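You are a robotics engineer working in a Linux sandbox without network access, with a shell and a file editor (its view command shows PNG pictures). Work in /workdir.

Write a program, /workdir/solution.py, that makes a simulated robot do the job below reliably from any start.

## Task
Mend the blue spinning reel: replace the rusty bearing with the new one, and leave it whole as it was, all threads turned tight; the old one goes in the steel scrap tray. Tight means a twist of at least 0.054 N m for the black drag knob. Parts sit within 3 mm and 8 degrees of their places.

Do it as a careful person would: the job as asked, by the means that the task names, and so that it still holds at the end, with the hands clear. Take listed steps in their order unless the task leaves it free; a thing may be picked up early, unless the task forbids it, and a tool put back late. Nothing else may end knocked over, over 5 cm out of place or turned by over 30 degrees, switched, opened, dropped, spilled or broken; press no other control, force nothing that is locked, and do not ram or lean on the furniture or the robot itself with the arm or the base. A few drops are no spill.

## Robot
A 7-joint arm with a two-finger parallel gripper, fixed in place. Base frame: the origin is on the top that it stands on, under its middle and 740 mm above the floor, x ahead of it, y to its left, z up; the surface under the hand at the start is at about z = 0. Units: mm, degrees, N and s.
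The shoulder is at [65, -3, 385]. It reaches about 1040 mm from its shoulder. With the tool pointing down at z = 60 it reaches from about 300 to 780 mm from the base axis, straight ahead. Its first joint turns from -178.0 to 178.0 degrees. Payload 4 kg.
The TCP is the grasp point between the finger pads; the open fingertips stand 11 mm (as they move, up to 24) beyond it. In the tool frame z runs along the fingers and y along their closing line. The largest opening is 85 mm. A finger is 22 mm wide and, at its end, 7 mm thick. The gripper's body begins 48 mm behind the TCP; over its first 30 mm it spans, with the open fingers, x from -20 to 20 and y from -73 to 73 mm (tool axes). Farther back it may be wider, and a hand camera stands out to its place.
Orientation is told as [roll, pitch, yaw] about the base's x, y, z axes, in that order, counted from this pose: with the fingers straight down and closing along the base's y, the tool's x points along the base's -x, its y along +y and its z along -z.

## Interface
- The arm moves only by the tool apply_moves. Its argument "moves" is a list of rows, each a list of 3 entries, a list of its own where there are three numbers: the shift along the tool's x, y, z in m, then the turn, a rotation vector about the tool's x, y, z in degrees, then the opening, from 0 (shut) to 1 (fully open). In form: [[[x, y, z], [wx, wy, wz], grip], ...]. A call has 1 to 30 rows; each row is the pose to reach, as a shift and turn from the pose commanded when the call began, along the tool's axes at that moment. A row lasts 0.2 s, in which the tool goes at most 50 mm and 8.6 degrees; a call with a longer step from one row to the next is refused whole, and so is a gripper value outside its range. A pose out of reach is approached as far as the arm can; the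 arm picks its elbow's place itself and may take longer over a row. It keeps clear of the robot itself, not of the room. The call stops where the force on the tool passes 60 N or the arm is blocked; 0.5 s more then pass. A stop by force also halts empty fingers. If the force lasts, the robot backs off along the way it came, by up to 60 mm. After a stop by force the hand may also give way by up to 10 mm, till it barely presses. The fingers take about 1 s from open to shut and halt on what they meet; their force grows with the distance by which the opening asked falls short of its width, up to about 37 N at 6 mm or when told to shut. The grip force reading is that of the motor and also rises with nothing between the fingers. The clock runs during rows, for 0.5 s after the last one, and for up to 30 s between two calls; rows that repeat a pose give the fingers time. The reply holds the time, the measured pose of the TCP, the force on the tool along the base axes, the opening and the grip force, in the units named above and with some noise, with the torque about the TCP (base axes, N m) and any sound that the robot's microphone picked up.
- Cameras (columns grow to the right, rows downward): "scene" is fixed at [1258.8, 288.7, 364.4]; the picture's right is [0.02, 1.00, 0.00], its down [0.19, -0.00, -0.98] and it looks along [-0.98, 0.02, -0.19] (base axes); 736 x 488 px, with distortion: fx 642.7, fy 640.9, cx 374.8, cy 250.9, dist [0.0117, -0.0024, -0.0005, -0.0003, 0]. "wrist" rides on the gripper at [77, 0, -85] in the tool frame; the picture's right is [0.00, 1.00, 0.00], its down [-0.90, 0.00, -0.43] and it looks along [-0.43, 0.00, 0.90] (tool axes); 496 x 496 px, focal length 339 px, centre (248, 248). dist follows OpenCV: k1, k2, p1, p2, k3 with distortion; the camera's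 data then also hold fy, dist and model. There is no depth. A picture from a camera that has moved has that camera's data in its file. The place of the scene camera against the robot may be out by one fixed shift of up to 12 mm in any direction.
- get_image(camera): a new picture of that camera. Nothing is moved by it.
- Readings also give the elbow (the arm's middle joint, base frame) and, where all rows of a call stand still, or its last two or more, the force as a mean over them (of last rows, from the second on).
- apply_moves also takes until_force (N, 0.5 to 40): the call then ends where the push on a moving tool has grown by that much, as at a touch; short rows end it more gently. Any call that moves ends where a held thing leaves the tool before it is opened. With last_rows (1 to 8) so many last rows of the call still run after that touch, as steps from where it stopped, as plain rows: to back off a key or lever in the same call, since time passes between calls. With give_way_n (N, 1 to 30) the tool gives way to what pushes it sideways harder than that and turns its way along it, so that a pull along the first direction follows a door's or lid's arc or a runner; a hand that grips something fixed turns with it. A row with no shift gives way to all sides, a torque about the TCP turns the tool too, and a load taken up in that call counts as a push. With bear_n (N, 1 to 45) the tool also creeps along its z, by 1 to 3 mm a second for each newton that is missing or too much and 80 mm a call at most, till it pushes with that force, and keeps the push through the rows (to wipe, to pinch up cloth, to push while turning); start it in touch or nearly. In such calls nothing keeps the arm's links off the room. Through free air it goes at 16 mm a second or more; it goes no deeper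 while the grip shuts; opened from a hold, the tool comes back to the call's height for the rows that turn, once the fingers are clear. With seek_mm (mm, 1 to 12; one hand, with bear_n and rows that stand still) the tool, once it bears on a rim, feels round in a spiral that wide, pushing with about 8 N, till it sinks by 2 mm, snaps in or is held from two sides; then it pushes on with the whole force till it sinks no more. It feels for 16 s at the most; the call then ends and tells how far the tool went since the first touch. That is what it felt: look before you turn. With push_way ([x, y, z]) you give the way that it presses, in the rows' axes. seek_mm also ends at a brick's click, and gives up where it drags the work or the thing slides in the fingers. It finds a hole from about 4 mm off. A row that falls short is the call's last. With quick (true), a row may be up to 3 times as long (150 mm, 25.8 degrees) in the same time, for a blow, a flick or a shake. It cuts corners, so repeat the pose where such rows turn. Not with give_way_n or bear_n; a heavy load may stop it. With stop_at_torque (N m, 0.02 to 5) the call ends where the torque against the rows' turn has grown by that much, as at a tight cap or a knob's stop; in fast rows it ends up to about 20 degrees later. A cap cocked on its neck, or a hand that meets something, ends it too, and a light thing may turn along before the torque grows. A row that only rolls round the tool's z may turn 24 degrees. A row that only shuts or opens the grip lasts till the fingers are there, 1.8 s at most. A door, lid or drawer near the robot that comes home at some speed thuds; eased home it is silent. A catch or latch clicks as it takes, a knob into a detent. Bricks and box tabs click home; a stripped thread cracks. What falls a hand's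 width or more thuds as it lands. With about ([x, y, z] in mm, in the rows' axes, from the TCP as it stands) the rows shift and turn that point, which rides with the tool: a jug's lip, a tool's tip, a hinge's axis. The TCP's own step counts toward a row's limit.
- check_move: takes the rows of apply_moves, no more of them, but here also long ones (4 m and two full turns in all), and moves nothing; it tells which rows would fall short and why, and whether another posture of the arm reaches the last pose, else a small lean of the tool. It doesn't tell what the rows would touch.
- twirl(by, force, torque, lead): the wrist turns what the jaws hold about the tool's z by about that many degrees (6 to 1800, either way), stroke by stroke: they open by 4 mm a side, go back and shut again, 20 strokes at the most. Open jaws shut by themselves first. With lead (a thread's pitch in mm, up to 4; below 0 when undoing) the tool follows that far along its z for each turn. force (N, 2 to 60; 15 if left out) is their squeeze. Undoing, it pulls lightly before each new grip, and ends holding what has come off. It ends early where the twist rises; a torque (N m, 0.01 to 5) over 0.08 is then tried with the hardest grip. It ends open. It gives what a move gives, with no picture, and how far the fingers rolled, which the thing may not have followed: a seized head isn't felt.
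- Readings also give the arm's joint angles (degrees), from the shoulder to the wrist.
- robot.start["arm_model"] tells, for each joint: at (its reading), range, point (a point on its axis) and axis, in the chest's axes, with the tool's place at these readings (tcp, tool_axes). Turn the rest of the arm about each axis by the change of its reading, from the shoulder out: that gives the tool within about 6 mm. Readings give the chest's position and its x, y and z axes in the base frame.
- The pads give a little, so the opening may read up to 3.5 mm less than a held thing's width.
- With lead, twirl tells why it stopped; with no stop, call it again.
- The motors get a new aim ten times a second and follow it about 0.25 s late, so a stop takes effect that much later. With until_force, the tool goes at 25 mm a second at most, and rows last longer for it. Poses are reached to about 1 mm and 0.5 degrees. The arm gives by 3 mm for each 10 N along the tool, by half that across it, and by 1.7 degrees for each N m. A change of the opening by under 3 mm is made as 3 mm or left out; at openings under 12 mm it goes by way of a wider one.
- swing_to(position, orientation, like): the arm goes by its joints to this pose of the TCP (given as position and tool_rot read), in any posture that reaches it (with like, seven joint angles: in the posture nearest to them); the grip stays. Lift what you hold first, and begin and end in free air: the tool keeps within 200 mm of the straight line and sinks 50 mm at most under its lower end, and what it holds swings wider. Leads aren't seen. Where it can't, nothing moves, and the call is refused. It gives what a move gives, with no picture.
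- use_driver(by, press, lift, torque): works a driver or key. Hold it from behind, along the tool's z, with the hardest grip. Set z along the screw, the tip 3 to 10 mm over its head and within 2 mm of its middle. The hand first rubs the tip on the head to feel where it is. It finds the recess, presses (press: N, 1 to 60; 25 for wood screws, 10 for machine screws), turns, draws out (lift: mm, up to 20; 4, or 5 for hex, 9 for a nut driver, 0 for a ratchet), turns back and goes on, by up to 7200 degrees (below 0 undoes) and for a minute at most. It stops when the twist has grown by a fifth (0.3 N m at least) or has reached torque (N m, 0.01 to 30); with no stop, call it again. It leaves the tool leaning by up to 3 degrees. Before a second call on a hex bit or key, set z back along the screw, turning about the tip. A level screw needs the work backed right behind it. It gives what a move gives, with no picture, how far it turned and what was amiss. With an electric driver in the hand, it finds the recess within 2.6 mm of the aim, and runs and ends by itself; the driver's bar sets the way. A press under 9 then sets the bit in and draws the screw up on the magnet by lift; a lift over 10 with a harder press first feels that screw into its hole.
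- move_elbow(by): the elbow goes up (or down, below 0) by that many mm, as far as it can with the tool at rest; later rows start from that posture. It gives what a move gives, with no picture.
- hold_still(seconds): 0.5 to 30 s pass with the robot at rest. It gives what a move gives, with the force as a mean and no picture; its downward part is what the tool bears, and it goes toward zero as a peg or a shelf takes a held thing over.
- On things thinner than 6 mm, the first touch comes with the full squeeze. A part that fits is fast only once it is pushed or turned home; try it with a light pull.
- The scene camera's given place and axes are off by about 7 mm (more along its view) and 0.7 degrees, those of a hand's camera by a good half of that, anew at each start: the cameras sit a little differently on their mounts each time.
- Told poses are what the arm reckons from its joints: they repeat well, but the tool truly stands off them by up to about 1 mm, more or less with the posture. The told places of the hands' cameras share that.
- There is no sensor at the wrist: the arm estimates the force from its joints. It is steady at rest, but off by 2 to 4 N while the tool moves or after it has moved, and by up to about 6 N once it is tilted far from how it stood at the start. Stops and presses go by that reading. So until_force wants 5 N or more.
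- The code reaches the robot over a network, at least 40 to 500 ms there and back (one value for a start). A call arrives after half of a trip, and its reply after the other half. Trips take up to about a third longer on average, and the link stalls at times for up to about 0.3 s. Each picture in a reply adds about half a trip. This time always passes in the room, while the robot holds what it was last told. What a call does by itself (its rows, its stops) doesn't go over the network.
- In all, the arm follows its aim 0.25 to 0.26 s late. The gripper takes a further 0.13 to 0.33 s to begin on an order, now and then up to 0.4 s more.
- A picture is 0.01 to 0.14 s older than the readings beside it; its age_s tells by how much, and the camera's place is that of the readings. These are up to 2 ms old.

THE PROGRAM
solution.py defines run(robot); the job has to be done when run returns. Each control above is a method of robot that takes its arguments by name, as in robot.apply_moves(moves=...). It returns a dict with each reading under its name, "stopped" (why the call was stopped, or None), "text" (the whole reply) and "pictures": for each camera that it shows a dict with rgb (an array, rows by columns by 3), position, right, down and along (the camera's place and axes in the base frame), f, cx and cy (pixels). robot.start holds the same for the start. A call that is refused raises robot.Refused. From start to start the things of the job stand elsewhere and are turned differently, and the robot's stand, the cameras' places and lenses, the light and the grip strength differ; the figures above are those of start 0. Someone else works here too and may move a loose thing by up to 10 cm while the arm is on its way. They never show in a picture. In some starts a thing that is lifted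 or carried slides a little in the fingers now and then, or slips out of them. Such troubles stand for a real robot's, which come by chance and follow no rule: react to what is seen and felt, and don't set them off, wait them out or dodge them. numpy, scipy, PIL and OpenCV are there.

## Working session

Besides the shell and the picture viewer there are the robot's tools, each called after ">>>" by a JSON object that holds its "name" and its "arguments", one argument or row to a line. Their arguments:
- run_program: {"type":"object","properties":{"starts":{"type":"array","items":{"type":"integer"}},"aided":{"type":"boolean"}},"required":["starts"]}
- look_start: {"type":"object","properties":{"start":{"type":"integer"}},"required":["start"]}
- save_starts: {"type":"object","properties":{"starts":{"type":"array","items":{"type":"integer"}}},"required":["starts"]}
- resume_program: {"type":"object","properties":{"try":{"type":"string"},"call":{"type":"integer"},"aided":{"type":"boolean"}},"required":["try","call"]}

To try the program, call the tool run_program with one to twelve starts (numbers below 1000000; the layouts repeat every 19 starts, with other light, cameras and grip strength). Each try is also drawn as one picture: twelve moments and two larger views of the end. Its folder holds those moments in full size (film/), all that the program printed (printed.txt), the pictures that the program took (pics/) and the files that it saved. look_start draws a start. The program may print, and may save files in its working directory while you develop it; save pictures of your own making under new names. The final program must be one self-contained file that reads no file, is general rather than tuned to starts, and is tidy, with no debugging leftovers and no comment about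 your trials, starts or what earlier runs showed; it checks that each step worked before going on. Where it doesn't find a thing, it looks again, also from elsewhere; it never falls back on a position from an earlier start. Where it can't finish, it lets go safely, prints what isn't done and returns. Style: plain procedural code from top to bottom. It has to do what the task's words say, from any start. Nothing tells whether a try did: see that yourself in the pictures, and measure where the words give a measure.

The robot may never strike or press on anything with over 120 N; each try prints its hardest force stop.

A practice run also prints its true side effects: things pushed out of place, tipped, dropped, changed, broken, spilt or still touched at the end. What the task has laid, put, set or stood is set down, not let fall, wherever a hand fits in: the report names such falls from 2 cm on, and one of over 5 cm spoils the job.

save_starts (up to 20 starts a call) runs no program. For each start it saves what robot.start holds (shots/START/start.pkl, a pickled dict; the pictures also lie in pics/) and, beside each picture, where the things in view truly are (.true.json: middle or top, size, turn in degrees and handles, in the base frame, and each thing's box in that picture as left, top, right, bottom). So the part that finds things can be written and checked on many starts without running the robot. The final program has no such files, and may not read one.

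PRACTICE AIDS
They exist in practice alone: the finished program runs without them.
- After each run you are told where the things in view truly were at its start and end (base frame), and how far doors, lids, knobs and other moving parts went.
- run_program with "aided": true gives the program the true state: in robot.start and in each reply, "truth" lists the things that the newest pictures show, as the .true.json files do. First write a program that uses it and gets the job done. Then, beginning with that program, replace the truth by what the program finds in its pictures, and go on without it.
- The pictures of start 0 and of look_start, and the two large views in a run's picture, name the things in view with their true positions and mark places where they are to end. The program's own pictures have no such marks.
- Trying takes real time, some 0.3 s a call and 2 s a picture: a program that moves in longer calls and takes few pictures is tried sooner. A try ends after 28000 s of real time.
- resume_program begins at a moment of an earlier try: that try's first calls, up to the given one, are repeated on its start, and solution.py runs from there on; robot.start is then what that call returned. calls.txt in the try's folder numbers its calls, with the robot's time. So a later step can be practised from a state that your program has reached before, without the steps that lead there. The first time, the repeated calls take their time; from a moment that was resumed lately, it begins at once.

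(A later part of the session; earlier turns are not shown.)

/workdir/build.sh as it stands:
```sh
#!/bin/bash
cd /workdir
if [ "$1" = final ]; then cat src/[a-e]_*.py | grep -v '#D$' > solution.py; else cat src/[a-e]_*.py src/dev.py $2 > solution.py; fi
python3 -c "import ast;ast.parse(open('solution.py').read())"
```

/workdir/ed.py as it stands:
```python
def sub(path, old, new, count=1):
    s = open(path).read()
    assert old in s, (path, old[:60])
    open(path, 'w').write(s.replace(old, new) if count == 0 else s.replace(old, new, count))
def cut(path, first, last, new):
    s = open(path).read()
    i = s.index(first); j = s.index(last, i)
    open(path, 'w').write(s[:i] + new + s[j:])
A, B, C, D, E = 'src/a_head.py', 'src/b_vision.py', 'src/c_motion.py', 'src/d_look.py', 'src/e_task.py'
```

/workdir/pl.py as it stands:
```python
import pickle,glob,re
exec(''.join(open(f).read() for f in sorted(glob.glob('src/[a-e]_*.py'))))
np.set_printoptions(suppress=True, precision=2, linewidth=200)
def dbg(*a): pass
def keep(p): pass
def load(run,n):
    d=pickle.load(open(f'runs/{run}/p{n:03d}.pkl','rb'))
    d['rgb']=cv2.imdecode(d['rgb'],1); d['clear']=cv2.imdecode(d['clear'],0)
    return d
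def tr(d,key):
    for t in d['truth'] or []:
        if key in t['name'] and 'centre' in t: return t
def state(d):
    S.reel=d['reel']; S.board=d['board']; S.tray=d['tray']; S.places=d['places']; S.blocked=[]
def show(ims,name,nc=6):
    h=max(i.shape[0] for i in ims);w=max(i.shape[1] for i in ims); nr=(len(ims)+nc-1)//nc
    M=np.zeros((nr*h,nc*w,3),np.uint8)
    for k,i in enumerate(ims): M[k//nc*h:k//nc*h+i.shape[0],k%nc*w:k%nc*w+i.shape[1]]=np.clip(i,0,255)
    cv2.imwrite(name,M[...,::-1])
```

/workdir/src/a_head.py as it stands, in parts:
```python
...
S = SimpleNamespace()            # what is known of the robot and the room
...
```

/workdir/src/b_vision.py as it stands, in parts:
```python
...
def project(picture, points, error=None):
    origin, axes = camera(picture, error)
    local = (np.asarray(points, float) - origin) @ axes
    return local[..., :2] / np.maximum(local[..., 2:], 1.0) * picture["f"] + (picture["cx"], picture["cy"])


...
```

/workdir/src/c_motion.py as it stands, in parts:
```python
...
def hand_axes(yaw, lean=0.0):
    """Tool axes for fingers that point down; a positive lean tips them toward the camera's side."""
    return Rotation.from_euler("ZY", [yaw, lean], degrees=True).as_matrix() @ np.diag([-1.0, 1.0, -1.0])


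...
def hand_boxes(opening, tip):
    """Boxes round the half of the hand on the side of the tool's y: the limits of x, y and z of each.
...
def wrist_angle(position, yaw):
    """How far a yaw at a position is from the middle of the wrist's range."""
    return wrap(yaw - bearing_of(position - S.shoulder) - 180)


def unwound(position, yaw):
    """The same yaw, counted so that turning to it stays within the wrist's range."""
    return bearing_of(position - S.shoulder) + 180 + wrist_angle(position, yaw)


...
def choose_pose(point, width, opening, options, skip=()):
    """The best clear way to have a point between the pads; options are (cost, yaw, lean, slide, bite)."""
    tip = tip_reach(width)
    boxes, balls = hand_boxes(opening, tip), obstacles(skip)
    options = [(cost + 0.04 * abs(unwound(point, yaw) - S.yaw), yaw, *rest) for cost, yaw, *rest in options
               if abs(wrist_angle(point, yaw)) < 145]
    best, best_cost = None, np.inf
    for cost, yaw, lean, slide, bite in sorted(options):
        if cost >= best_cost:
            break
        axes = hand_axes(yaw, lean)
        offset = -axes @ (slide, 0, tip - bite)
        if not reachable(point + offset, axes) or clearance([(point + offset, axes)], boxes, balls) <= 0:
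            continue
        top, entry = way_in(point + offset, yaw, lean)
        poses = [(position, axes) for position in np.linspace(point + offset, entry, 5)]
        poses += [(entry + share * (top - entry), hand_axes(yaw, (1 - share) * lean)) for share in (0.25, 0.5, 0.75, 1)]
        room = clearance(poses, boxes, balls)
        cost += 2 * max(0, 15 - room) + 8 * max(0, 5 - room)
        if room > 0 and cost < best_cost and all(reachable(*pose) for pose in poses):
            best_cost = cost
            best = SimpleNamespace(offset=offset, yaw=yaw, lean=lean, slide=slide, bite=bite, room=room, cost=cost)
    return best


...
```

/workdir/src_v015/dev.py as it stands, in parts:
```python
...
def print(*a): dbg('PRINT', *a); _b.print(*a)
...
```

```bash
cd /workdir && sed -n 335,356p runs/015_start8/log.txt | cut -c1-260; grep -h "^calibrated" runs/015_start8/log.txt | cut -c1-100; for f in runs/01[2-5]_start*/log.txt; do grep -B4 "slipped out" $f | grep -v "^PIC" | cut -c1-200 | sed "s|^|${f:5:12} |"; done
```

```text
grasp drag knob offset=[ 0.   0.  21.4] yaw=280.22 lean=0 slide=0 bite=3 room=16.38 cost=1.20 hold=10.80 width=6.50 opening=24.00 square=True
   . apply 5  462.70 (1021) [531.5, 470.4, 230.5] [0.0, -0.2, -79.8] F [0.0, -0.7, 0.5] Tz 0.00 w 68.00 j [43, -7, 52]
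   . apply 1  463.80 (1022) [531.1, 471.2, 232.0] [-0.3, 0.2, -79.8] F [0.0, -0.4, -0.1] Tz 0.06 w 68.00 j [42, -8, 53]
   . apply 1  465.40 (1024) [531.2, 471.1, 231.8] [-0.4, 0.2, -79.8] F [-0.1, -0.1, -0.7] Tz 0.05 w 30.00 j [42, -8, 53]
   . apply 4  467.10 (1026) [531.4, 471.7, 101.6] [-0.4, 0.2, -79.8] F [1.2, 1.2, 1.2] Tz 0.02 w 30.00 j [43, -6, 53]
PIC 46 new [490, 365, 133] t0 y-35 | spool [491, 365, 148] t0 y-175 | knob [532, 470, 22] t0 y-80 | reel [524, 345, 94] t0 y180 | tray [340, 345, 24] t0 y-180
  is_part drag knob [531.52 470.39  19.  ] [0. 0. 1.] [0.57 0.68] [0.82 0.78]
   . apply 1  468.80 (1029) [531.2, 471.2, 101.4] [-0.3, 0.2, -79.0] F [-0.6, -1.0, -0.6] Tz 0.03 w 30.00 j [43, -6, 54]
   . apply 1  470.30 (1031) [531.1, 471.2, 101.2] [-0.3, 0.2, -79.0] F [-0.5, -0.9, -0.5] Tz 0.03 w 23.90 j [43, -6, 54]
   . apply 1  471.30 (1032) [531.1, 471.4, 81.4] [-0.3, 0.2, -79.0] F [-0.8, -0.2, 0.1] Tz 0.03 w 23.90 j [43, -6, 54]
   . apply 9 {'until_force': 7.0} 474.80 (1036) [531.1, 471.4, 46.8] [-0.3, 0.2, -79.0] F [-0.7, -1.3, 0.6] Tz 0.09 w 23.90 j [43, -6, 54]
   . apply 1  476.80 (1040) [531.2, 471.4, 47.1] [-0.3, 0.2, -79.0] F [0.0, -1.3, 0.8] Tz 0.07 w 6.90 j [43, -6, 54]
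   . apply 4  478.70 (1045) [531.0, 471.2, 71.9] [-0.3, 0.2, -79.0] F [-0.2, 0.9, 0.6] Tz -0.06 w 6.40 j [43, -6, 54]
   . apply 7  480.90 (1049) [531.1, 470.8, 233.2] [-0.4, 0.2, -79.0] F [-0.6, -1.0, 0.5] Tz -0.06 w 6.40 j [42, -7, 54]
   . apply 6  482.50 (1053) [534.5, 393.3, 233.4] [0.0, 0.5, -53.4] F [-0.6, 0.5, 2.0] Tz -0.02 w 0.00 j [34, -13, 81]
     >> stopped in row 4: the held thing left the tool; the commanded pose is now the measured one
PRINT the drag knob slipped out of the fingers; trying again
   . apply 1  484.20 (1055) [534.4, 393.2, 233.2] [0.0, 0.6, -53.4] F [0.0, 0.9, 0.1] Tz -0.07 w 30.00 j [33, -13, 81]
   . apply 2  485.40 (1057) [495.0, 358.0, 242.2] [0.1, 0.1, -53.3] F [0.6, -1.4, -0.6] Tz -0.14 w 30.00 j [32, -14, 80]
PIC 47 new [490, 365, 133] t0 y-35 | spool [491, 365, 148] t0 y-175 | knob [533, 337, 40] t0 y-72 | rusty [341, 342, 22] t0 y169 | reel [524, 345, 94] t0 y180 | tray [340, 345, 24] t0 y-180
   . apply 3  487.60 (1060) [539.6, 299.1, 242.1] [0.0, 0.2, -53.3] F [-0.5, -0.8, 0.6] Tz -0.02 w 30.00 j [24, -14, 87]
PIC 48 new [490, 365, 133] t0 y-35 | gear [490, 365, 141] t0 y-178 | spool [491, 365, 148] t0 y-175 | knob [533, 337, 40] t0 y-72 | reel [524, 345, 94] t0 y180 | tray [340, 345, 24] t0 y-180
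calibrated [ -1.42   0.16  -3.93  -0.13   0.1   -0.   489.92 365.44] [ 0.71  0.85  0.1  -0.22 -0.2  
013_start0/l    . apply 1  209.60 (566) [534.9, 316.9, 232.2] [-0.3, 0.0, 135.0] F [-0.3, -0.3, -0.2] Tz -0.12 w 24.30 j [39, 10, -73]
013_start0/l    . apply 6  211.50 (570) [535.5, 316.8, 94.5] [-0.2, 0.0, 134.9] F [1.1, 0.5, -0.6] Tz -0.07 w 24.30 j [38, 9, -71]
013_start0/l    . apply 12 {'until_force': 8.0} 212.40 (572) [535.4, 316.7, 85.5] [-0.3, 0.0, 135.0] F [0.2, 0.5, 0.6] Tz -0.15 w 0.00 j [38, 9, -71]
013_start0/l      >> stopped in row 3: the held thing left the tool; the commanded pose is now the measured one
013_start0/l PRINT the click gear slipped out of the fingers; trying again
013_start12/    . move_ 0 {'by': 250} 445.60 (1024) [600.2, 337.1, 231.4] [0.2, -19.9, -110.0] F [1.2, -0.9, 0.6] Tz -0.15 w 20.10 j [37, -70, 35]
013_start12/      >> out of reach, approached as far as the arm can: row 1
013_start12/    . apply 3  447.50 (1027) [601.8, 337.7, 231.7] [-0.1, -0.2, -110.2] F [1.8, 0.2, -0.2] Tz 0.05 w 0.00 j [10, -82, 8]
013_start12/      >> heard: thud | stopped in row 3: the held thing left the tool; the commanded pose is now the measured one
013_start12/ PRINT the new bearing slipped out of the fingers; trying again
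015_start4/l   taken 0 2633
015_start4/l    . apply 1  181.80 (491) [596.7, -10.2, 231.6] [0.3, 0.1, -123.0] F [-1.1, 1.1, 0.8] Tz -0.07 w 6.30 j [-6, -9, 53]
015_start4/l    . apply 6  183.40 (494) [597.1, -10.4, 129.0] [0.0, -0.2, -123.0] F [-0.6, 1.6, 2.4] Tz 0.00 w 0.00 j [-6, -8, 52]
015_start4/l      >> heard: thud | stopped in row 5: the held thing left the tool; the commanded pose is now the measured one
015_start4/l PRINT the drag knob slipped out of the fingers; trying again
015_start8/l    . apply 4  478.70 (1045) [531.0, 471.2, 71.9] [-0.3, 0.2, -79.0] F [-0.2, 0.9, 0.6] Tz -0.06 w 6.40 j [43, -6, 54]
015_start8/l    . apply 7  480.90 (1049) [531.1, 470.8, 233.2] [-0.4, 0.2, -79.0] F [-0.6, -1.0, 0.5] Tz -0.06 w 6.40 j [42, -7, 54]
015_start8/l    . apply 6  482.50 (1053) [534.5, 393.3, 233.4] [0.0, 0.5, -53.4] F [-0.6, 0.5, 2.0] Tz -0.02 w 0.00 j [34, -13, 81]
015_start8/l      >> stopped in row 4: the held thing left the tool; the commanded pose is now the measured one
015_start8/l PRINT the drag knob slipped out of the fingers; trying again
```

```bash
cd /workdir && python3 - <<'EOF'
from ed import *
sub(C, '''    options = [(cost + 0.04 * abs(unwound(point, yaw) - S.yaw), yaw, *rest) for cost, yaw, *rest in options
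               if abs(wrist_angle(point, yaw)) < 145]''', '''    options = [(cost + 0.04 * abs(unwound(point, yaw) - S.yaw) + 4 * max(0, abs(wrist_angle(point, yaw)) - 142), yaw, *rest)
               for cost, yaw, *rest in options if abs(wrist_angle(point, yaw)) < 166]''')
EOF
cat > t13.py <<'EOF'
from pl import *
ims=[]
for s in (0,1,3,8,11,13):
    st=pickle.load(open(f'shots/{s}/start.pkl','rb')); p=dict(st['pictures']['scene'],error=np.zeros(6))
    pos=np.array(st['position']); ax=Rotation.from_euler('xyz',st['tool_rot'],degrees=True).as_matrix()@hand_axes(0)
    c=project(p,pos-60*ax[:,2]); K=3; H=105
    im=cv2.warpAffine(p['rgb'],np.array([[K,0,K*(H-c[0])],[0,K,K*(H-c[1])]],float),(2*H*K,2*H*K),flags=cv2.INTER_CUBIC)
    for b in hand_boxes(85,11):
        for side in (1,-1):
            cs=np.array(list(itertools.product(*b)))*(1,side,1)
            q=(project(p,pos+cs@ax.T)-c+H)*K
            cv2.polylines(im,[cv2.convexHull(q.astype(np.int32))],True,(255,0,0),1)
    ims.append(im); print(s,pos,st['tool_rot'],c)
show(ims,'m.png',3)
EOF
python3 t13.py
```

```text
0 [261.  383.1 357.9] [0.1, -0.1, -0.1] [426.93  89.24]
1 [ 80.1 453.3 411.7] [0.2, -0.2, 0.0] [442.48  91.54]
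3 [537.9 188.3 384.6] [0.0, 0.0, 0.0] [169.16  68.91]
8 [518.8 162.5 414.6] [0.0, 0.0, 0.0] [470.49  32.5 ]
11 [457.1 134.6 357.7] [0.0, 0.0, 0.0] [162.87 101.69]
13 [169.1 427.9 372.7] [0.1, -0.1, 0.0] [420.98 128.89]
```

View /workdir/m.png

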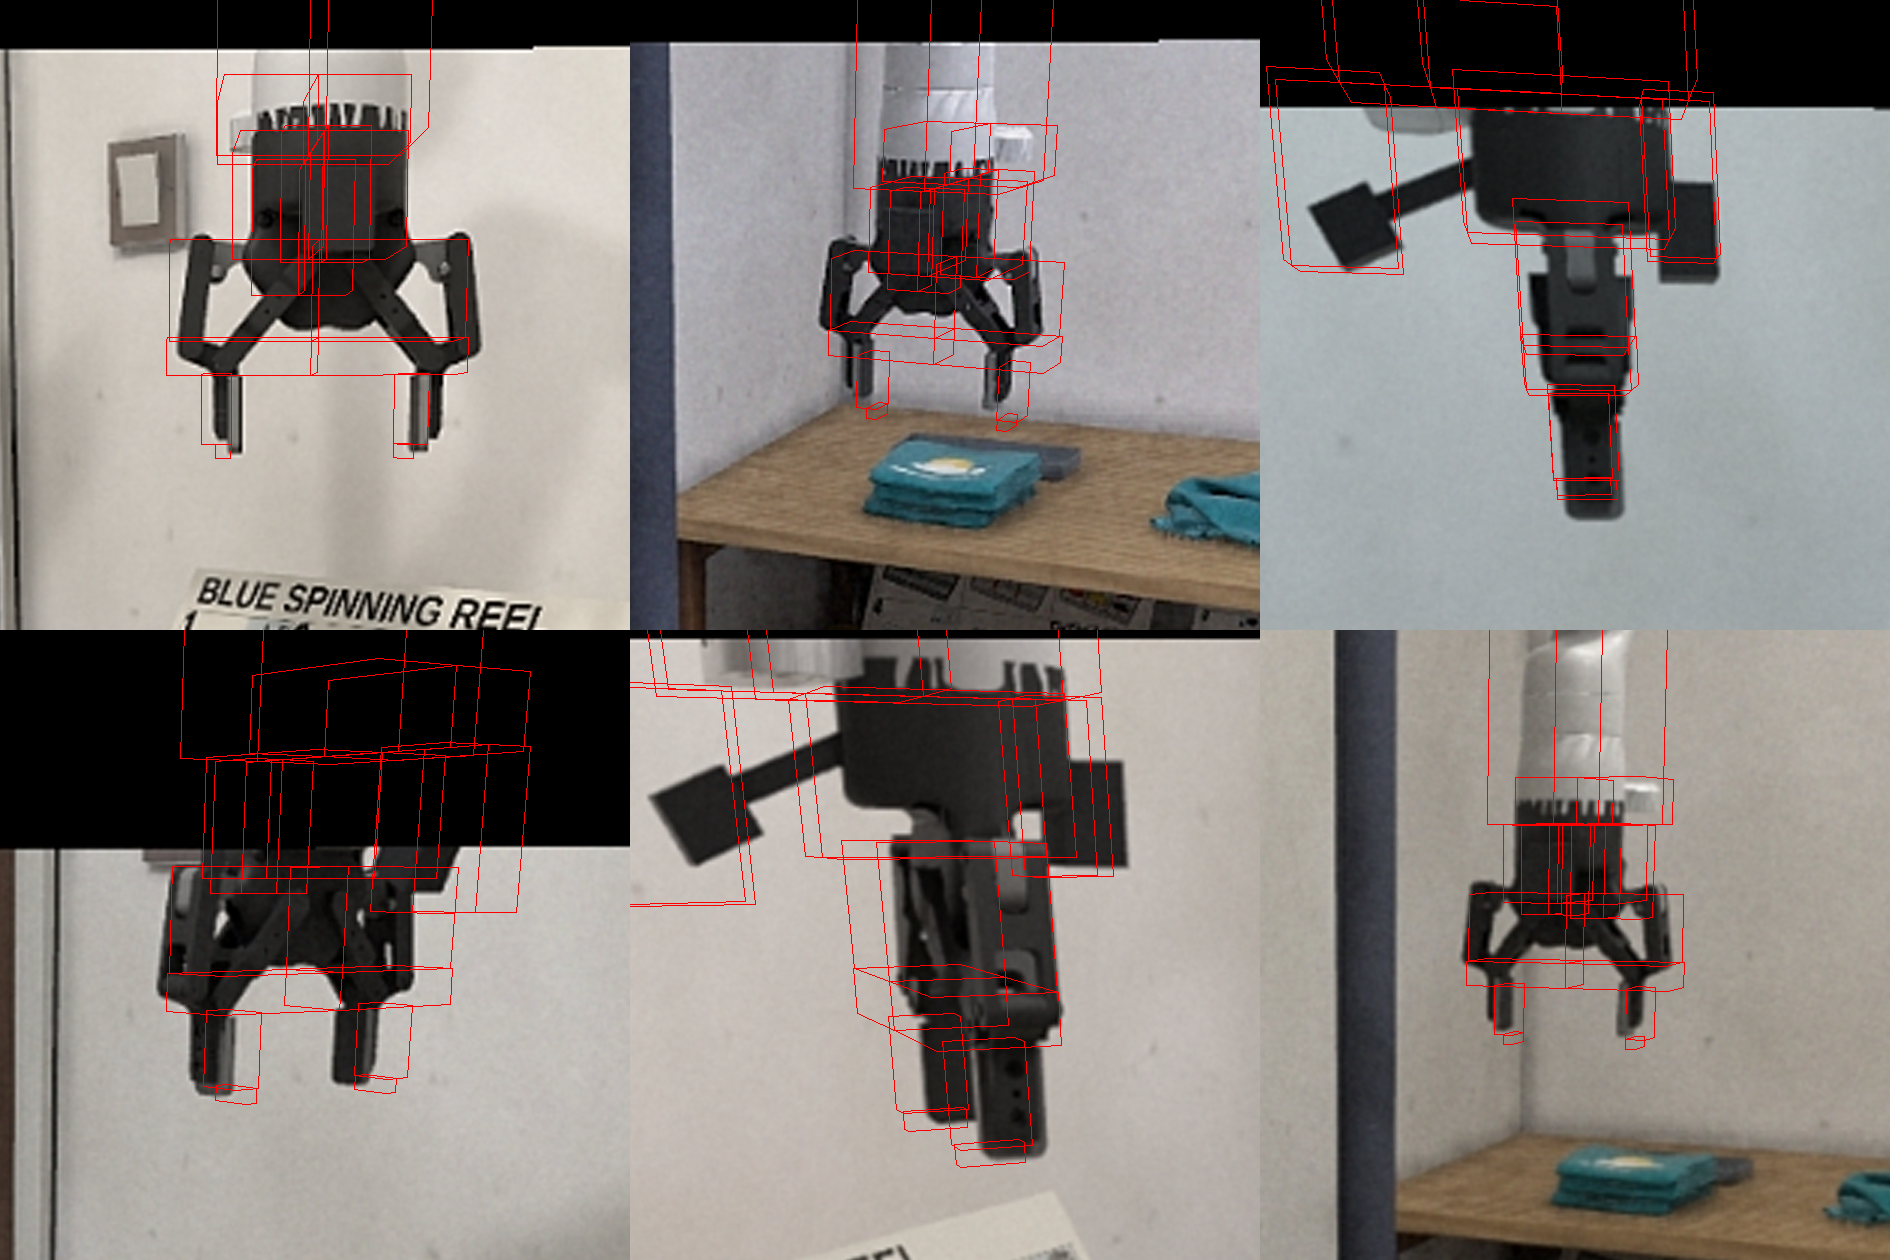

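```bash
cd /workdir && ./build.sh && python3 lint.py | tail -3 && rm -rf src_v016 && cp -r src src_v016
```

```text
unused []
S attrs not initialised ['__dict__', 'aim', 'aim_axes', 'axes', 'lean', 'position', 'reply']
long lines [1463, 1465, 1475, 1476, 1478]
```

>>> {"name": "run_program", "arguments": {
  "starts": [0,3,6,8,9,12,13,14,15,16,17,18],
  "aided": true
}}

```text
start 0: the program ran to its end; ended at 599 s after 348 calls; force stops 0; side effects: none; picture: runs/016_start0/film.png
truly, at the start (base frame, mm): new bearing middle [489.0, 397.0, 18.0], turned 172.0 degrees; spool with green line middle [407.0, 315.0, 148.0], turned 45.0 degrees; black drag knob middle [407.0, 315.0, 177.0], turned 45.0 degrees; scrap top [573.0, 435.0, 18.0], turned -73.0 degrees; spinning reel leaflet middle [137.0, 423.0, 133.0], turned 40.0 degrees; blue spinning reel middle [368.0, 305.0, 94.0], turned 45.0 degrees; reel service board middle [410.0, 297.0, 7.0], turned 45.0 degrees
truly, at the end (base frame, mm): spool with green line middle [406.0, 315.0, 148.0], turned 44.0 degrees; black drag knob middle [407.0, 316.0, 177.0], turned 46.0 degrees; rusty bearing middle [572.0, 438.0, 22.0], turned 93.0 degrees; scrap top [574.0, 435.0, 18.0], turned -73.0 degrees; blue spinning reel middle [369.0, 306.0, 94.0], turned 45.0 degrees; reel service board middle [410.0, 298.0, 7.0], turned 45.0 degrees; spinning reel leaflet middle [137.0, 423.0, 133.0], turned 40.0 degrees; steel scrap tray middle [574.0, 435.0, 24.0], turned -73.0 degrees
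The drag knob is tight: 0.45 N m.
The reel is mended.

start 3: the program ran to its end; ended at 610 s after 355 calls; force stops 0; side effects: none; picture: runs/016_start3/film.png
truly, at the start (base frame, mm): new bearing middle [808.0, 165.0, 18.0], turned 43.0 degrees; spool with green line middle [619.0, 103.0, 148.0], turned 45.0 degrees; black drag knob middle [619.0, 103.0, 177.0], turned 45.0 degrees; scrap top [768.0, 41.0, 16.0], turned -141.0 degrees; spinning reel leaflet middle [502.0, 345.0, 133.0], turned 47.0 degrees; blue spinning reel middle [580.0, 93.0, 94.0], turned 45.0 degrees; reel service board middle [622.0, 85.0, 7.0], turned 45.0 degrees
truly, at the end (base frame, mm): spool with green line middle [618.0, 103.0, 148.0], turned 45.0 degrees; black drag knob middle [619.0, 103.0, 177.0], turned 47.0 degrees; rusty bearing middle [771.0, 40.0, 20.0], turned 45.0 degrees; scrap top [769.0, 40.0, 15.0], turned -140.0 degrees; blue spinning reel middle [581.0, 93.0, 94.0], turned 45.0 degrees; reel service board middle [623.0, 85.0, 7.0], turned 45.0 degrees; steel scrap tray middle [770.0, 39.0, 21.0], turned -140.0 degrees; spinning reel leaflet middle [502.0, 345.0, 133.0], turned 47.0 degrees
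The drag knob is tight: 0.56 N m.
The reel is mended.

start 6: the program ran to its end; ended at 576 s after 319 calls; force stops 0; side effects: none; picture: runs/016_start6/film.png
truly, at the start (base frame, mm): new bearing middle [619.0, 327.0, 18.0], turned 10.0 degrees; spool with green line middle [477.0, 244.0, 148.0], turned 45.0 degrees; black drag knob middle [477.0, 244.0, 177.0], turned 45.0 degrees; scrap top [711.0, 288.0, 18.0], turned -79.0 degrees
truly, at the end (base frame, mm): spool with green line middle [476.0, 243.0, 148.0], turned 45.0 degrees; black drag knob middle [476.0, 244.0, 177.0], turned 46.0 degrees; rusty bearing middle [709.0, 290.0, 22.0], turned 105.0 degrees; scrap top [710.0, 288.0, 18.0], turned -79.0 degrees; blue spinning reel middle [438.0, 234.0, 94.0], turned 45.0 degrees; reel service board middle [480.0, 226.0, 7.0], turned 45.0 degrees; spinning reel leaflet middle [329.0, 476.0, 133.0], turned 56.0 degrees; steel scrap tray middle [710.0, 288.0, 24.0], turned -79.0 degrees
The drag knob is tight: 0.51 N m.
The reel is mended.

start 8: the program ran to its end; ended at 644 s after 315 calls; force stops 0; side effects: none; picture: runs/016_start8/film.png
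truly, at the start (base frame, mm): new bearing middle [287.0, 424.0, 18.0], turned -35.0 degrees; spool with green line middle [490.0, 365.0, 148.0], turned 180.0 degrees; black drag knob middle [490.0, 365.0, 177.0], turned -180.0 degrees; scrap top [340.0, 345.0, 18.0], turned -180.0 degrees; spinning reel leaflet middle [409.0, 125.0, 133.0], turned -175.0 degrees; blue spinning reel middle [524.0, 345.0, 94.0], turned -180.0 degrees
truly, at the end (base frame, mm): spool with green line middle [490.0, 365.0, 148.0], turned 175.0 degrees; black drag knob middle [490.0, 365.0, 177.0], turned 2.0 degrees; rusty bearing middle [338.0, 342.0, 22.0], turned 180.0 degrees; scrap top [340.0, 345.0, 18.0], turned 180.0 degrees; blue spinning reel middle [524.0, 345.0, 94.0], turned -180.0 degrees; steel scrap tray middle [340.0, 345.0, 24.0], turned 180.0 degrees; reel service board middle [500.0, 380.0, 7.0], turned 180.0 degrees; spinning reel leaflet middle [409.0, 125.0, 133.0], turned -175.0 degrees
The drag knob is tight: 0.45 N m.
The reel is mended.

start 9: the program ran to its end; ended at 654 s after 382 calls; force stops 0; side effects: none; picture: runs/016_start9/film.png
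truly, at the start (base frame, mm): new bearing middle [650.0, 80.0, 18.0], turned -85.0 degrees; spool with green line middle [583.0, 138.0, 148.0], turned 45.0 degrees; black drag knob middle [583.0, 138.0, 177.0], turned 45.0 degrees; scrap top [801.0, 219.0, 18.0], turned 146.0 degrees; blue spinning reel middle [545.0, 128.0, 94.0], turned 45.0 degrees; reel service board middle [587.0, 120.0, 7.0], turned 45.0 degrees
truly, at the end (base frame, mm): spool with green line middle [583.0, 138.0, 148.0], turned 45.0 degrees; black drag knob middle [583.0, 138.0, 177.0], turned 46.0 degrees; rusty bearing middle [809.0, 226.0, 19.0], turned -31.0 degrees; scrap top [803.0, 221.0, 17.0], turned 146.0 degrees; blue spinning reel middle [545.0, 129.0, 94.0], turned 45.0 degrees; reel service board middle [587.0, 120.0, 7.0], turned 45.0 degrees; spinning reel leaflet middle [342.0, 290.0, 133.0], turned 40.0 degrees; steel scrap tray middle [804.0, 222.0, 23.0], turned 146.0 degrees
The drag knob is tight: 0.57 N m.
The reel is mended.

start 12: the program ran to its end; ended at 601 s after 353 calls; force stops 0; side effects: none; picture: runs/016_start12/film.png
truly, at the start (base frame, mm): new bearing middle [613.0, 285.0, 18.0], turned 117.0 degrees; spool with green line middle [548.0, 173.0, 148.0], turned 45.0 degrees; black drag knob middle [548.0, 173.0, 177.0], turned 45.0 degrees; scrap top [758.0, 167.0, 15.0], turned 60.0 degrees; blue spinning reel middle [510.0, 164.0, 94.0], turned 45.0 degrees; reel service board middle [552.0, 156.0, 7.0], turned 45.0 degrees
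truly, at the end (base frame, mm): spool with green line middle [548.0, 174.0, 148.0], turned 41.0 degrees; black drag knob middle [548.0, 174.0, 177.0], turned 47.0 degrees; rusty bearing middle [759.0, 168.0, 20.0], turned 57.0 degrees; scrap top [759.0, 167.0, 15.0], turned 59.0 degrees; blue spinning reel middle [510.0, 164.0, 94.0], turned 45.0 degrees; reel service board middle [552.0, 156.0, 7.0], turned 45.0 degrees; spinning reel leaflet middle [410.0, 399.0, 133.0], turned 54.0 degrees; steel scrap tray middle [760.0, 166.0, 21.0], turned 59.0 degrees
The drag knob is tight: 0.52 N m.
The reel is mended.

start 13: the program ran to its end; ended at 115 s after 74 calls; force stops 0; side effects: none; picture: runs/016_start13/film.png
truly, at the start (base frame, mm): new bearing middle [370.0, 514.0, 11.0], turned 155.0 degrees; spool with green line middle [490.0, 365.0, 148.0], turned 180.0 degrees; black drag knob middle [490.0, 365.0, 177.0], turned 180.0 degrees; scrap top [361.0, 384.0, 18.0], turned 5.0 degrees; steel scrap tray middle [361.0, 384.0, 24.0], turned 5.0 degrees
truly, at the end (base frame, mm): new bearing middle [370.0, 514.0, 11.0], turned 155.0 degrees; spool with green line middle [490.0, 365.0, 148.0], turned 180.0 degrees; black drag knob middle [490.0, 365.0, 177.0], turned 180.0 degrees; scrap top [361.0, 384.0, 18.0], turned 5.0 degrees; blue spinning reel middle [524.0, 345.0, 94.0], turned -180.0 degrees; spinning reel leaflet middle [544.0, 104.0, 133.0], turned -179.0 degrees; reel service board middle [500.0, 380.0, 7.0], turned -180.0 degrees; steel scrap tray middle [361.0, 384.0, 24.0], turned 5.0 degrees
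Stopped: the new bearing was not found. Not done: find the reel, the tray and the new bearing; take off the drag knob; take off the spool; take off the click gear; put the rusty bearing in the scrap tray; fit the new bearing; fit the click gear; fit the spool; screw the drag knob tight.

start 14: the program ran to its end; ended at 636 s after 383 calls; force stops 0; side effects: none; picture: runs/016_start14/film.png
truly, at the start (base frame, mm): new bearing middle [705.0, 108.0, 18.0], turned 114.0 degrees; spool with green line middle [548.0, 32.0, 148.0], turned 45.0 degrees; black drag knob middle [548.0, 32.0, 177.0], turned 45.0 degrees; scrap top [640.0, 152.0, 18.0], turned 45.0 degrees; spinning reel leaflet middle [378.0, 195.0, 133.0], turned 45.0 degrees; blue spinning reel middle [510.0, 22.0, 94.0], turned 45.0 degrees; steel scrap tray middle [640.0, 152.0, 24.0], turned 45.0 degrees; reel service board middle [552.0, 14.0, 7.0], turned 45.0 degrees
truly, at the end (base frame, mm): spool with green line middle [547.0, 32.0, 148.0], turned 48.0 degrees; black drag knob middle [548.0, 32.0, 177.0], turned 47.0 degrees; rusty bearing middle [639.0, 155.0, 22.0], turned 45.0 degrees; scrap top [640.0, 152.0, 18.0], turned 45.0 degrees; blue spinning reel middle [510.0, 23.0, 94.0], turned 45.0 degrees; reel service board middle [552.0, 15.0, 7.0], turned 45.0 degrees; spinning reel leaflet middle [378.0, 195.0, 133.0], turned 45.0 degrees; steel scrap tray middle [640.0, 152.0, 24.0], turned 45.0 degrees
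the click gear slipped out of the fingers; trying again
The drag knob is tight: 0.31 N m.
The reel is mended.

start 15: the program ran to its end; ended at 578 s after 357 calls; force stops 0; side effects: none; picture: runs/016_start15/film.png
truly, at the start (base frame, mm): new bearing middle [686.0, 115.0, 18.0], turned 18.0 degrees; spool with green line middle [583.0, 138.0, 148.0], turned 45.0 degrees; black drag knob middle [583.0, 138.0, 177.0], turned 45.0 degrees; scrap top [698.0, 240.0, 18.0], turned 64.0 degrees; spinning reel leaflet middle [434.0, 357.0, 133.0], turned 46.0 degrees
truly, at the end (base frame, mm): spool with green line middle [585.0, 139.0, 148.0], turned 49.0 degrees; black drag knob middle [585.0, 139.0, 177.0], turned 47.0 degrees; rusty bearing middle [698.0, 242.0, 22.0], turned 75.0 degrees; scrap top [699.0, 240.0, 18.0], turned 64.0 degrees; blue spinning reel middle [546.0, 129.0, 94.0], turned 45.0 degrees; reel service board middle [588.0, 121.0, 7.0], turned 45.0 degrees; spinning reel leaflet middle [434.0, 357.0, 133.0], turned 46.0 degrees; steel scrap tray middle [699.0, 240.0, 24.0], turned 64.0 degrees
the new bearing slipped out of the fingers; trying again
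The drag knob is tight: 0.54 N m.
The reel is mended.

start 16: the program ran to its end; ended at 645 s after 388 calls; force stops 0; side effects: none; picture: runs/016_start16/film.png
truly, at the start (base frame, mm): new bearing middle [384.0, 361.0, 18.0], turned -19.0 degrees; spool with green line middle [490.0, 365.0, 148.0], turned 180.0 degrees; black drag knob middle [490.0, 365.0, 177.0], turned 180.0 degrees; scrap top [283.0, 478.0, 18.0], turned -27.0 degrees; spinning reel leaflet middle [517.0, 89.0, 133.0], turned 178.0 degrees; blue spinning reel middle [524.0, 345.0, 94.0], turned 180.0 degrees
truly, at the end (base frame, mm): spool with green line middle [489.0, 366.0, 148.0], turned 175.0 degrees; black drag knob middle [489.0, 365.0, 177.0], turned 1.0 degrees; rusty bearing middle [280.0, 478.0, 22.0], turned 150.0 degrees; scrap top [282.0, 478.0, 18.0], turned -27.0 degrees; blue spinning reel middle [523.0, 345.0, 94.0], turned 180.0 degrees; reel service board middle [499.0, 380.0, 7.0], turned 180.0 degrees; steel scrap tray middle [282.0, 478.0, 24.0], turned -27.0 degrees; spinning reel leaflet middle [517.0, 89.0, 133.0], turned 178.0 degrees
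the fingers closed to 0.0 mm and missed the drag knob; trying again
The drag knob is tight: 0.39 N m.
The reel is mended.

start 17: the program ran to its end; ended at 440 s after 282 calls; force stops 0; side effects: none; picture: runs/016_start17/film.png
truly, at the start (base frame, mm): new bearing middle [695.0, 230.0, 4.0], turned 16.0 degrees; spool with green line middle [477.0, 244.0, 148.0], turned 45.0 degrees; black drag knob middle [477.0, 244.0, 177.0], turned 45.0 degrees; scrap top [569.0, 364.0, 18.0], turned 45.0 degrees; blue spinning reel middle [439.0, 234.0, 94.0], turned 45.0 degrees; reel service board middle [481.0, 226.0, 7.0], turned 45.0 degrees; steel scrap tray middle [569.0, 364.0, 24.0], turned 45.0 degrees; spinning reel leaflet middle [311.0, 466.0, 133.0], turned 42.0 degrees
truly, at the end (base frame, mm): new bearing middle [477.0, 244.0, 133.0], turned 21.0 degrees; brass click gear middle [477.0, 244.0, 141.0], turned 44.0 degrees; spool with green line middle [628.0, 262.0, 41.0], turned -43.0 degrees; black drag knob middle [534.0, 138.0, 22.0], turned 60.0 degrees; rusty bearing middle [569.0, 364.0, 22.0], turned 44.0 degrees; scrap top [569.0, 364.0, 18.0], turned 45.0 degrees; blue spinning reel middle [439.0, 234.0, 94.0], turned 45.0 degrees; reel service board middle [481.0, 226.0, 7.0], turned 45.0 degrees; spinning reel leaflet middle [311.0, 466.0, 133.0], turned 42.0 degrees
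the fingers closed to 0.0 mm and missed the spool; trying again
Stopped: the spool was not found. Not done: fit the spool; screw the drag knob tight.

start 18: the program ran to its end; ended at 615 s after 326 calls; force stops 0; side effects: none; picture: runs/016_start18/film.png
truly, at the start (base frame, mm): new bearing middle [364.0, 534.0, 4.0], turned -161.0 degrees; spool with green line middle [490.0, 365.0, 148.0], turned 180.0 degrees; black drag knob middle [490.0, 365.0, 177.0], turned 180.0 degrees; scrap top [448.0, 506.0, 18.0], turned -168.0 degrees; steel scrap tray middle [448.0, 508.0, 24.0], turned -168.0 degrees
truly, at the end (base frame, mm): spool with green line middle [490.0, 366.0, 148.0], turned -180.0 degrees; black drag knob middle [490.0, 365.0, 177.0], turned 1.0 degrees; rusty bearing middle [447.0, 513.0, 20.0], turned -166.0 degrees; scrap top [448.0, 509.0, 17.0], turned -169.0 degrees; blue spinning reel middle [523.0, 345.0, 94.0], turned 180.0 degrees; reel service board middle [500.0, 380.0, 7.0], turned 180.0 degrees; steel scrap tray middle [448.0, 511.0, 23.0], turned -169.0 degrees; spinning reel leaflet middle [581.0, 84.0, 133.0], turned 173.0 degrees
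The drag knob is tight: 0.56 N m.
The reel is mended.
```

```bash
cd /workdir && grep -v -E "^   \.|touch$" runs/016_start13/log.txt | cut -c1-220 | head -90; echo; grep -n -A40 "===== fit the spool" runs/016_start17/log.txt | cut -c1-250
```

```text
===== find the reel, the tray and the new bearing
PIC 1 new [370, 514, 11] t52 y155 | spool [490, 365, 148] t0 y180 | knob [490, 365, 177] t0 y180 | tray [361, 384, 24] t0 y5
PIC 2 new [370, 514, 11] t52 y155 | spool [490, 365, 148] t0 y180 | knob [490, 365, 177] t0 y180 | tray [361, 384, 24] t0 y5
PIC 3 new [370, 514, 11] t52 y155 | spool [490, 365, 148] t0 y180 | knob [490, 365, 177] t0 y180 | reel [524, 345, 94] t0 y-180 | tray [361, 384, 24] t0 y5
PIC 4 new [370, 514, 11] t52 y155 | spool [490, 365, 148] t0 y180 | knob [490, 365, 177] t0 y180 | reel [524, 345, 94] t0 y-180 | tray [361, 384, 24] t0 y5
board 0.93 [494.48 383.13   0.  ] reel 1.34 [487.88 368.26 181.  ]
PIC 5 new [370, 514, 11] t52 y155 | spool [490, 365, 148] t0 y180 | knob [490, 365, 177] t0 y180 | reel [524, 345, 94] t0 y-180 | tray [361, 384, 24] t0 y5
cal 0.55 [486.32 366.91 174.  ]
PIC 6 new [370, 514, 11] t52 y155 | spool [490, 365, 148] t0 y180 | knob [490, 365, 177] t0 y180 | reel [524, 345, 94] t0 y-180 | tray [361, 384, 24] t0 y5
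cal 0.98 [486.55 362.39 180.  ]
PIC 7 new [370, 514, 11] t52 y155 | spool [490, 365, 148] t0 y180 | knob [490, 365, 177] t0 y180 | reel [524, 345, 94] t0 y-180 | tray [361, 384, 24] t0 y5
cal 0.97 [488.31 368.63 179.  ]
PIC 8 new [370, 514, 11] t52 y155 | spool [490, 365, 148] t0 y180 | knob [490, 365, 177] t0 y180 | reel [524, 345, 94] t0 y-180 | tray [361, 384, 24] t0 y5
cal 1.04 [488.36 368.72 181.  ]
PIC 9 new [370, 514, 11] t52 y155 | spool [490, 365, 148] t0 y180 | knob [490, 365, 177] t0 y180 | reel [524, 345, 94] t0 y-180 | tray [361, 384, 24] t0 y5
cal 0.94 [493.69 365.27 181.  ]
calibrated [  3.72  -1.26   6.43   0.11   0.03   0.02 489.73 364.76] [-0.02 -0.31  0.04 -0.26  0.09  0.36  0.16 -0.09 -0.22  0.02 -0.   -0.31 -0.67  0.28  0.28  0.93 -0.32  1.61  0.38  0.11  0.06]
PIC 10 new [370, 514, 11] t52 y155 | spool [490, 365, 148] t0 y180 | knob [490, 365, 177] t0 y180 | tray [361, 384, 24] t0 y5 | reel [524, 345, 94] t0 y-180
tray 1.00 [360.65 384.62  10.  ]
PIC 11 new [370, 514, 11] t52 y155 | spool [490, 365, 148] t0 y180 | knob [490, 365, 177] t0 y180 | tray [361, 384, 24] t0 y5 | reel [524, 345, 94] t0 y-180
tray again 1.00 [360.85 385.45  10.  ]
PIC 12 new [370, 514, 11] t52 y155 | spool [490, 365, 148] t0 y180 | knob [490, 365, 177] t0 y180 | tray [361, 384, 24] t0 y5 | reel [524, 345, 94] t0 y-180
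  likely new bearing 0.55 [369.67 510.97  23.  ]
PIC 13 new [370, 514, 11] t52 y155 | spool [490, 365, 148] t0 y180 | knob [490, 365, 177] t0 y180 | tray [361, 384, 24] t0 y5 | reel [524, 345, 94] t0 y-180
  lie new bearing 0.36 0.48 [369.89 513.22  13.  ] [370.1 512.7  14.5] 0 0
  is_part new bearing [370.1 512.7  14.5] [0. 0. 1.] [0.26 0.23] [0.21 0.17]
PIC 14 new [370, 514, 11] t52 y155 | spool [490, 365, 148] t0 y180 | knob [490, 365, 177] t0 y180 | tray [361, 384, 24] t0 y5 | reel [524, 345, 94] t0 y-180
  likely new bearing 0.54 [499.26 402.88  23.  ]
PIC 15 new [370, 514, 11] t52 y155 | spool [490, 365, 148] t0 y180 | knob [490, 365, 177] t0 y180 | reel [524, 345, 94] t0 y-180 | tray [361, 384, 24] t0 y5
  lie new bearing 0.08 0.20 [487.27 395.97  49.  ] [487.46 397.55  50.5 ] 0 0
  is_part new bearing [487.46 397.55  50.5 ] [0. 0. 1.] [0.11 0.02] [ 0.02 -0.  ]
PIC 16 new [370, 514, 11] t52 y155 | spool [490, 365, 148] t0 y180 | knob [490, 365, 177] t0 y180 | reel [524, 345, 94] t0 y-180 | tray [361, 384, 24] t0 y5
  likely new bearing 0.62 [373.22 511.59  23.  ]
PIC 17 new [370, 514, 11] t52 y155 | spool [490, 365, 148] t0 y180 | knob [490, 365, 177] t0 y180 | tray [361, 384, 24] t0 y5 | reel [524, 345, 94] t0 y-180
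  lie new bearing 0.33 0.45 [369.69 513.58  11.  ] [368.9  513.98   9.  ] 0 0
  is_part new bearing [368.9  513.98   9.  ] [0. 0. 1.] [0.23 0.21] [0.26 0.12]
PIC 18 new [370, 514, 11] t52 y155 | spool [490, 365, 148] t0 y180 | knob [490, 365, 177] t0 y180 | reel [524, 345, 94] t0 y-180 | tray [361, 384, 24] t0 y5
PIC 19 new [370, 514, 11] t52 y155 | spool [490, 365, 148] t0 y180 | knob [490, 365, 177] t0 y180 | reel [524, 345, 94] t0 y-180 | tray [361, 384, 24] t0 y5
  likely new bearing 0.53 [560.1  362.18  23.  ]
PIC 20 new [370, 514, 11] t52 y155 | spool [490, 365, 148] t0 y180 | knob [490, 365, 177] t0 y180 | reel [524, 345, 94] t0 y-180 | tray [361, 384, 24] t0 y5
  lie new bearing 0.17 0.29 [563.82 358.75  41.  ] [564.38 358.44  41.  ] 0 0
  is_part new bearing [564.38 358.44  41.  ] [0. 0. 1.] [0.17 0.11] [0.12 0.  ]
PIC 21 new [370, 514, 11] t52 y155 | spool [490, 365, 148] t0 y180 | knob [490, 365, 177] t0 y180 | reel [524, 345, 94] t0 y-180 | tray [361, 384, 24] t0 y5
PIC 22 new [370, 514, 11] t52 y155 | spool [490, 365, 148] t0 y180 | knob [490, 365, 177] t0 y180 | tray [361, 384, 24] t0 y5 | reel [524, 345, 94] t0 y-180
PIC 23 new [370, 514, 11] t52 y155 | spool [490, 365, 148] t0 y180 | knob [490, 365, 177] t0 y180 | reel [524, 345, 94] t0 y-180 | tray [361, 384, 24] t0 y5
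PIC 24 new [370, 514, 11] t52 y155 | spool [490, 365, 148] t0 y180 | knob [490, 365, 177] t0 y180 | tray [361, 384, 24] t0 y5 | reel [524, 345, 94] t0 y-180
PIC 25 new [370, 514, 11] t52 y155 | spool [490, 365, 148] t0 y180 | knob [490, 365, 177] t0 y180 | tray [361, 384, 24] t0 y5 | reel [524, 345, 94] t0 y-180
PIC 26 new [370, 514, 11] t52 y155 | spool [490, 365, 148] t0 y180 | knob [490, 365, 177] t0 y180 | reel [524, 345, 94] t0 y-180 | tray [361, 384, 24] t0 y5
  likely new bearing 0.60 [372.76 511.59  23.  ]
PIC 27 new [370, 514, 11] t52 y155 | spool [490, 365, 148] t0 y180 | knob [490, 365, 177] t0 y180 | reel [524, 345, 94] t0 y-180 | tray [361, 384, 24] t0 y5
PIC 28 new [370, 514, 11] t52 y155 | spool [490, 365, 148] t0 y180 | knob [490, 365, 177] t0 y180 | reel [524, 345, 94] t0 y-180 | tray [361, 384, 24] t0 y5
PIC 29 new [370, 514, 11] t52 y155 | spool [490, 365, 148] t0 y180 | knob [490, 365, 177] t0 y180 | reel [524, 345, 94] t0 y-180 | tray [361, 384, 24] t0 y5
PIC 30 new [370, 514, 11] t52 y155 | spool [490, 365, 148] t0 y180 | knob [490, 365, 177] t0 y180 | tray [361, 384, 24] t0 y5 | reel [524, 345, 94] t0 y-180
PIC 31 new [370, 514, 11] t52 y155 | spool [490, 365, 148] t0 y180 | knob [490, 365, 177] t0 y180 | reel [524, 345, 94] t0 y-180 | tray [361, 384, 24] t0 y5
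PRINT Stopped: the new bearing was not found. Not done: find the reel, the tray and the new bearing; take off the drag knob; take off the spool; take off the click gear; put the rusty bearing in the scrap tray; fit the n
CPU 12.40 wall 191.78

286:===== fit the spool
287-   . apply 2  348.40 (746) [462.5, 256.9, 231.7] [-0.1, -0.4, 134.9] F [0.4, -1.4, -0.8] Tz 0.05 w 35.30 j [40, 12, -69]
288-PIC 42 new [477, 244, 133] t0 y21 | gear [477, 244, 141] t0 y44 | spool [595, 232, 38] t0 y45 | knob [534, 138, 22] t0 y60 | rusty [569, 364, 22] t0 y44 | reel [439, 234, 94] t0 y45 | tray [569, 364, 24] t0 y45
289-  is_part click gear [476.65 242.51 146.  ] [0. 0. 1.] [0.52] [0.75]
290-   . apply 3  349.70 (749) [549.3, 277.3, 231.5] [0.0, -0.2, 134.9] F [0.5, -1.2, -0.2] Tz 0.09 w 35.30 j [36, 12, -67]
291-PIC 43 new [477, 244, 133] t0 y21 | gear [477, 244, 141] t0 y44 | spool [595, 232, 38] t0 y45 | knob [534, 138, 22] t0 y60 | rusty [569, 364, 22] t0 y44 | reel [439, 234, 94] t0 y45 | tray [569, 364, 24] t0 y45
292-  likely spool 1.14 [595.73 230.83  58.5 ]
293-   . apply 3  351.30 (752) [623.4, 202.3, 231.5] [0.1, -0.3, 134.8] F [-0.7, -1.4, -0.9] Tz -0.02 w 35.30 j [25, 12, -58]
294-   . apply 1  352.10 (753) [622.7, 205.1, 231.9] [-0.1, 0.3, 135.4] F [-0.2, -0.5, -0.1] Tz -0.05 w 35.30 j [26, 12, -58]
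295-PIC 44 new [477, 244, 133] t0 y21 | spool [595, 232, 38] t0 y45 | knob [534, 138, 22] t0 y60 | reel [439, 234, 94] t0 y45 | tray [569, 364, 24] t0 y45
296-  lie spool 1.06 1.18 [595.35 230.87  56.5 ] [595.61 230.64  58.5 ] 0 0
297-  is_part spool [595.61 230.64  58.5 ] [0. 0. 1.] [0.67 0.59] [1.   0.86]
298-grasp spool offset=[ 0.    0.   17.04] yaw=135.00 lean=0.00 slide=0.00 bite=3.00 room=15.22 cost=0.00 hold=39.00 width=56.30 opening=72.00 square=True
299-   . apply 2  353.80 (757) [594.8, 231.3, 231.9] [-0.1, 0.3, 135.4] F [-0.5, -0.6, -0.8] Tz -0.05 w 35.30 j [30, 12, -61]
300-   . apply 1  355.40 (760) [594.8, 231.7, 232.0] [-0.1, 0.3, 135.4] F [-0.2, -1.1, -0.6] Tz 0.00 w 72.50 j [30, 12, -61]
301-   . apply 5  357.00 (762) [595.7, 231.5, 124.5] [-0.1, 0.2, 135.4] F [-0.2, -1.8, -0.9] Tz 0.09 w 72.50 j [29, 11, -60]
302-PIC 45 new [477, 244, 133] t0 y21 | spool [595, 232, 38] t0 y45 | knob [534, 138, 22] t0 y60 | rusty [569, 364, 22] t0 y44 | reel [439, 234, 94] t0 y45 | tray [569, 364, 24] t0 y45
303-  is_part spool [595.22 230.79  58.5 ] [0. 0. 1.] [0.6  0.59] [0.86 0.85]
304-   . apply 1  357.90 (765) [595.7, 230.7, 104.8] [-0.1, 0.3, 135.4] F [0.2, -0.8, 0.3] Tz 0.14 w 72.50 j [29, 11, -60]
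305-   . apply 9 {'until_force': 7.0} 360.30 (770) [596.7, 232.7, 74.0] [-0.8, 0.3, 135.5] F [-1.0, 0.1, 5.5] Tz 0.13 w 73.20 j [29, 10, -59]
306-   . apply 1  362.10 (777) [595.0, 231.6, 70.3] [0.3, 0.2, 135.3] F [-1.1, -0.8, 0.4] Tz -0.04 w 0.00 j [29, 10, -60]
307-   . apply 1  364.10 (784) [595.1, 231.4, 70.8] [0.0, 0.4, 135.3] F [-0.9, -0.8, 1.9] Tz -0.04 w 72.70 j [29, 10, -60]
308-PRINT the fingers closed to 0.0 mm and missed the spool; trying again
309-   . apply 7  366.10 (789) [595.0, 231.1, 232.1] [0.1, 0.4, 135.3] F [-0.2, -0.4, -1.5] Tz -0.04 w 72.70 j [30, 13, -62]
310-   . apply 4  367.50 (790) [460.8, 258.7, 231.6] [0.0, 0.5, 135.3] F [1.1, 0.4, 0.3] Tz 0.01 w 72.70 j [42, 13, -70]
311-PIC 46 new [477, 244, 133] t0 y21 | gear [477, 244, 141] t0 y44 | spool [628, 262, 41] t89 y-43 | knob [534, 138, 22] t0 y60 | rusty [569, 364, 22] t0 y44 | reel [439, 234, 94] t0 y45 | tray [569, 364, 24] t0 y45
312-  is_part click gear [476.82 242.59 146.  ] [0. 0. 1.] [0.51] [0.74]
313-   . apply 3  368.80 (793) [548.3, 278.3, 230.7] [0.4, 0.2, 135.3] F [0.3, -0.4, -1.3] Tz -0.01 w 72.70 j [37, 13, -68]
314-   . apply 1  369.60 (794) [547.8, 277.6, 233.1] [-0.1, 0.0, 135.3] F [-0.4, -1.2, -0.7] Tz -0.11 w 72.70 j [36, 12, -67]
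315-PIC 47 new [477, 244, 133] t0 y21 | gear [477, 244, 141] t0 y44 | spool [628, 262, 41] t89 y-43 | knob [534, 138, 22] t0 y60 | rusty [569, 364, 22] t0 y44 | reel [439, 234, 94] t0 y45 | tray [569, 364, 24] t0 y45
316-   . apply 2  370.90 (797) [577.6, 325.7, 232.8] [-0.1, 0.1, 135.2] F [-0.4, -1.2, -1.4] Tz -0.04 w 72.70 j [38, 13, -71]
317-PIC 48 new [477, 244, 133] t0 y21 | gear [477, 244, 141] t0 y44 | spool [628, 262, 41] t89 y-43 | knob [534, 138, 22] t0 y60 | rusty [569, 364, 22] t0 y44 | tray [569, 364, 24] t0 y45 | reel [439, 234, 94] t0 y45
318-   . apply 4  372.50 (801) [486.1, 416.4, 233.1] [-0.3, 0.2, 135.0] F [1.2, -1.2, -1.9] Tz 0.10 w 72.70 j [51, 13, -83]
319-PIC 49 new [477, 244, 133] t0 y21 | spool [628, 262, 41] t89 y-43 | knob [534, 138, 22] t0 y60 | rusty [569, 364, 22] t0 y44 | tray [569, 364, 24] t0 y45 | reel [439, 234, 94] t0 y45
320-  likely spool 0.45 [476.83 287.31  58.5 ]
321-   . apply 22  377.80 (808) [460.2, 322.1, 232.5] [0.5, 0.2, -64.8] F [1.2, -0.6, -0.3] Tz -0.02 w 72.70 j [22, -29, 59]
322-PIC 50 new [477, 244, 133] t0 y21 | gear [477, 244, 141] t0 y44 | spool [628, 262, 41] t89 y-43 | knob [534, 138, 22] t0 y60 | rusty [569, 364, 22] t0 y44 | reel [439, 234, 94] t0 y45 | tray [569, 364, 24] t0 y45
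323-  lie spool 0.35 0.47 [466.61 284.45  38.5 ] [466.52 286.72  44.5 ] 0 0
324-  is_part spool [466.52 286.72  44.5 ] [0. 0. 1.] [0.11 0.09] [0.51 0.5 ]
325-   . apply 8  384.70 (820) [571.1, 86.8, 231.7] [0.4, 0.4, -64.9] F [0.3, -1.6, -0.5] Tz 0.17 w 72.70 j [-8, -30, 88]
326-PIC 51 new [477, 244, 133] t0 y21 | spool [628, 262, 41] t89 y-43 | knob [534, 138, 22] t0 y60 | reel [439, 234, 94] t0 y45 | tray [569, 364, 24] t0 y45
```

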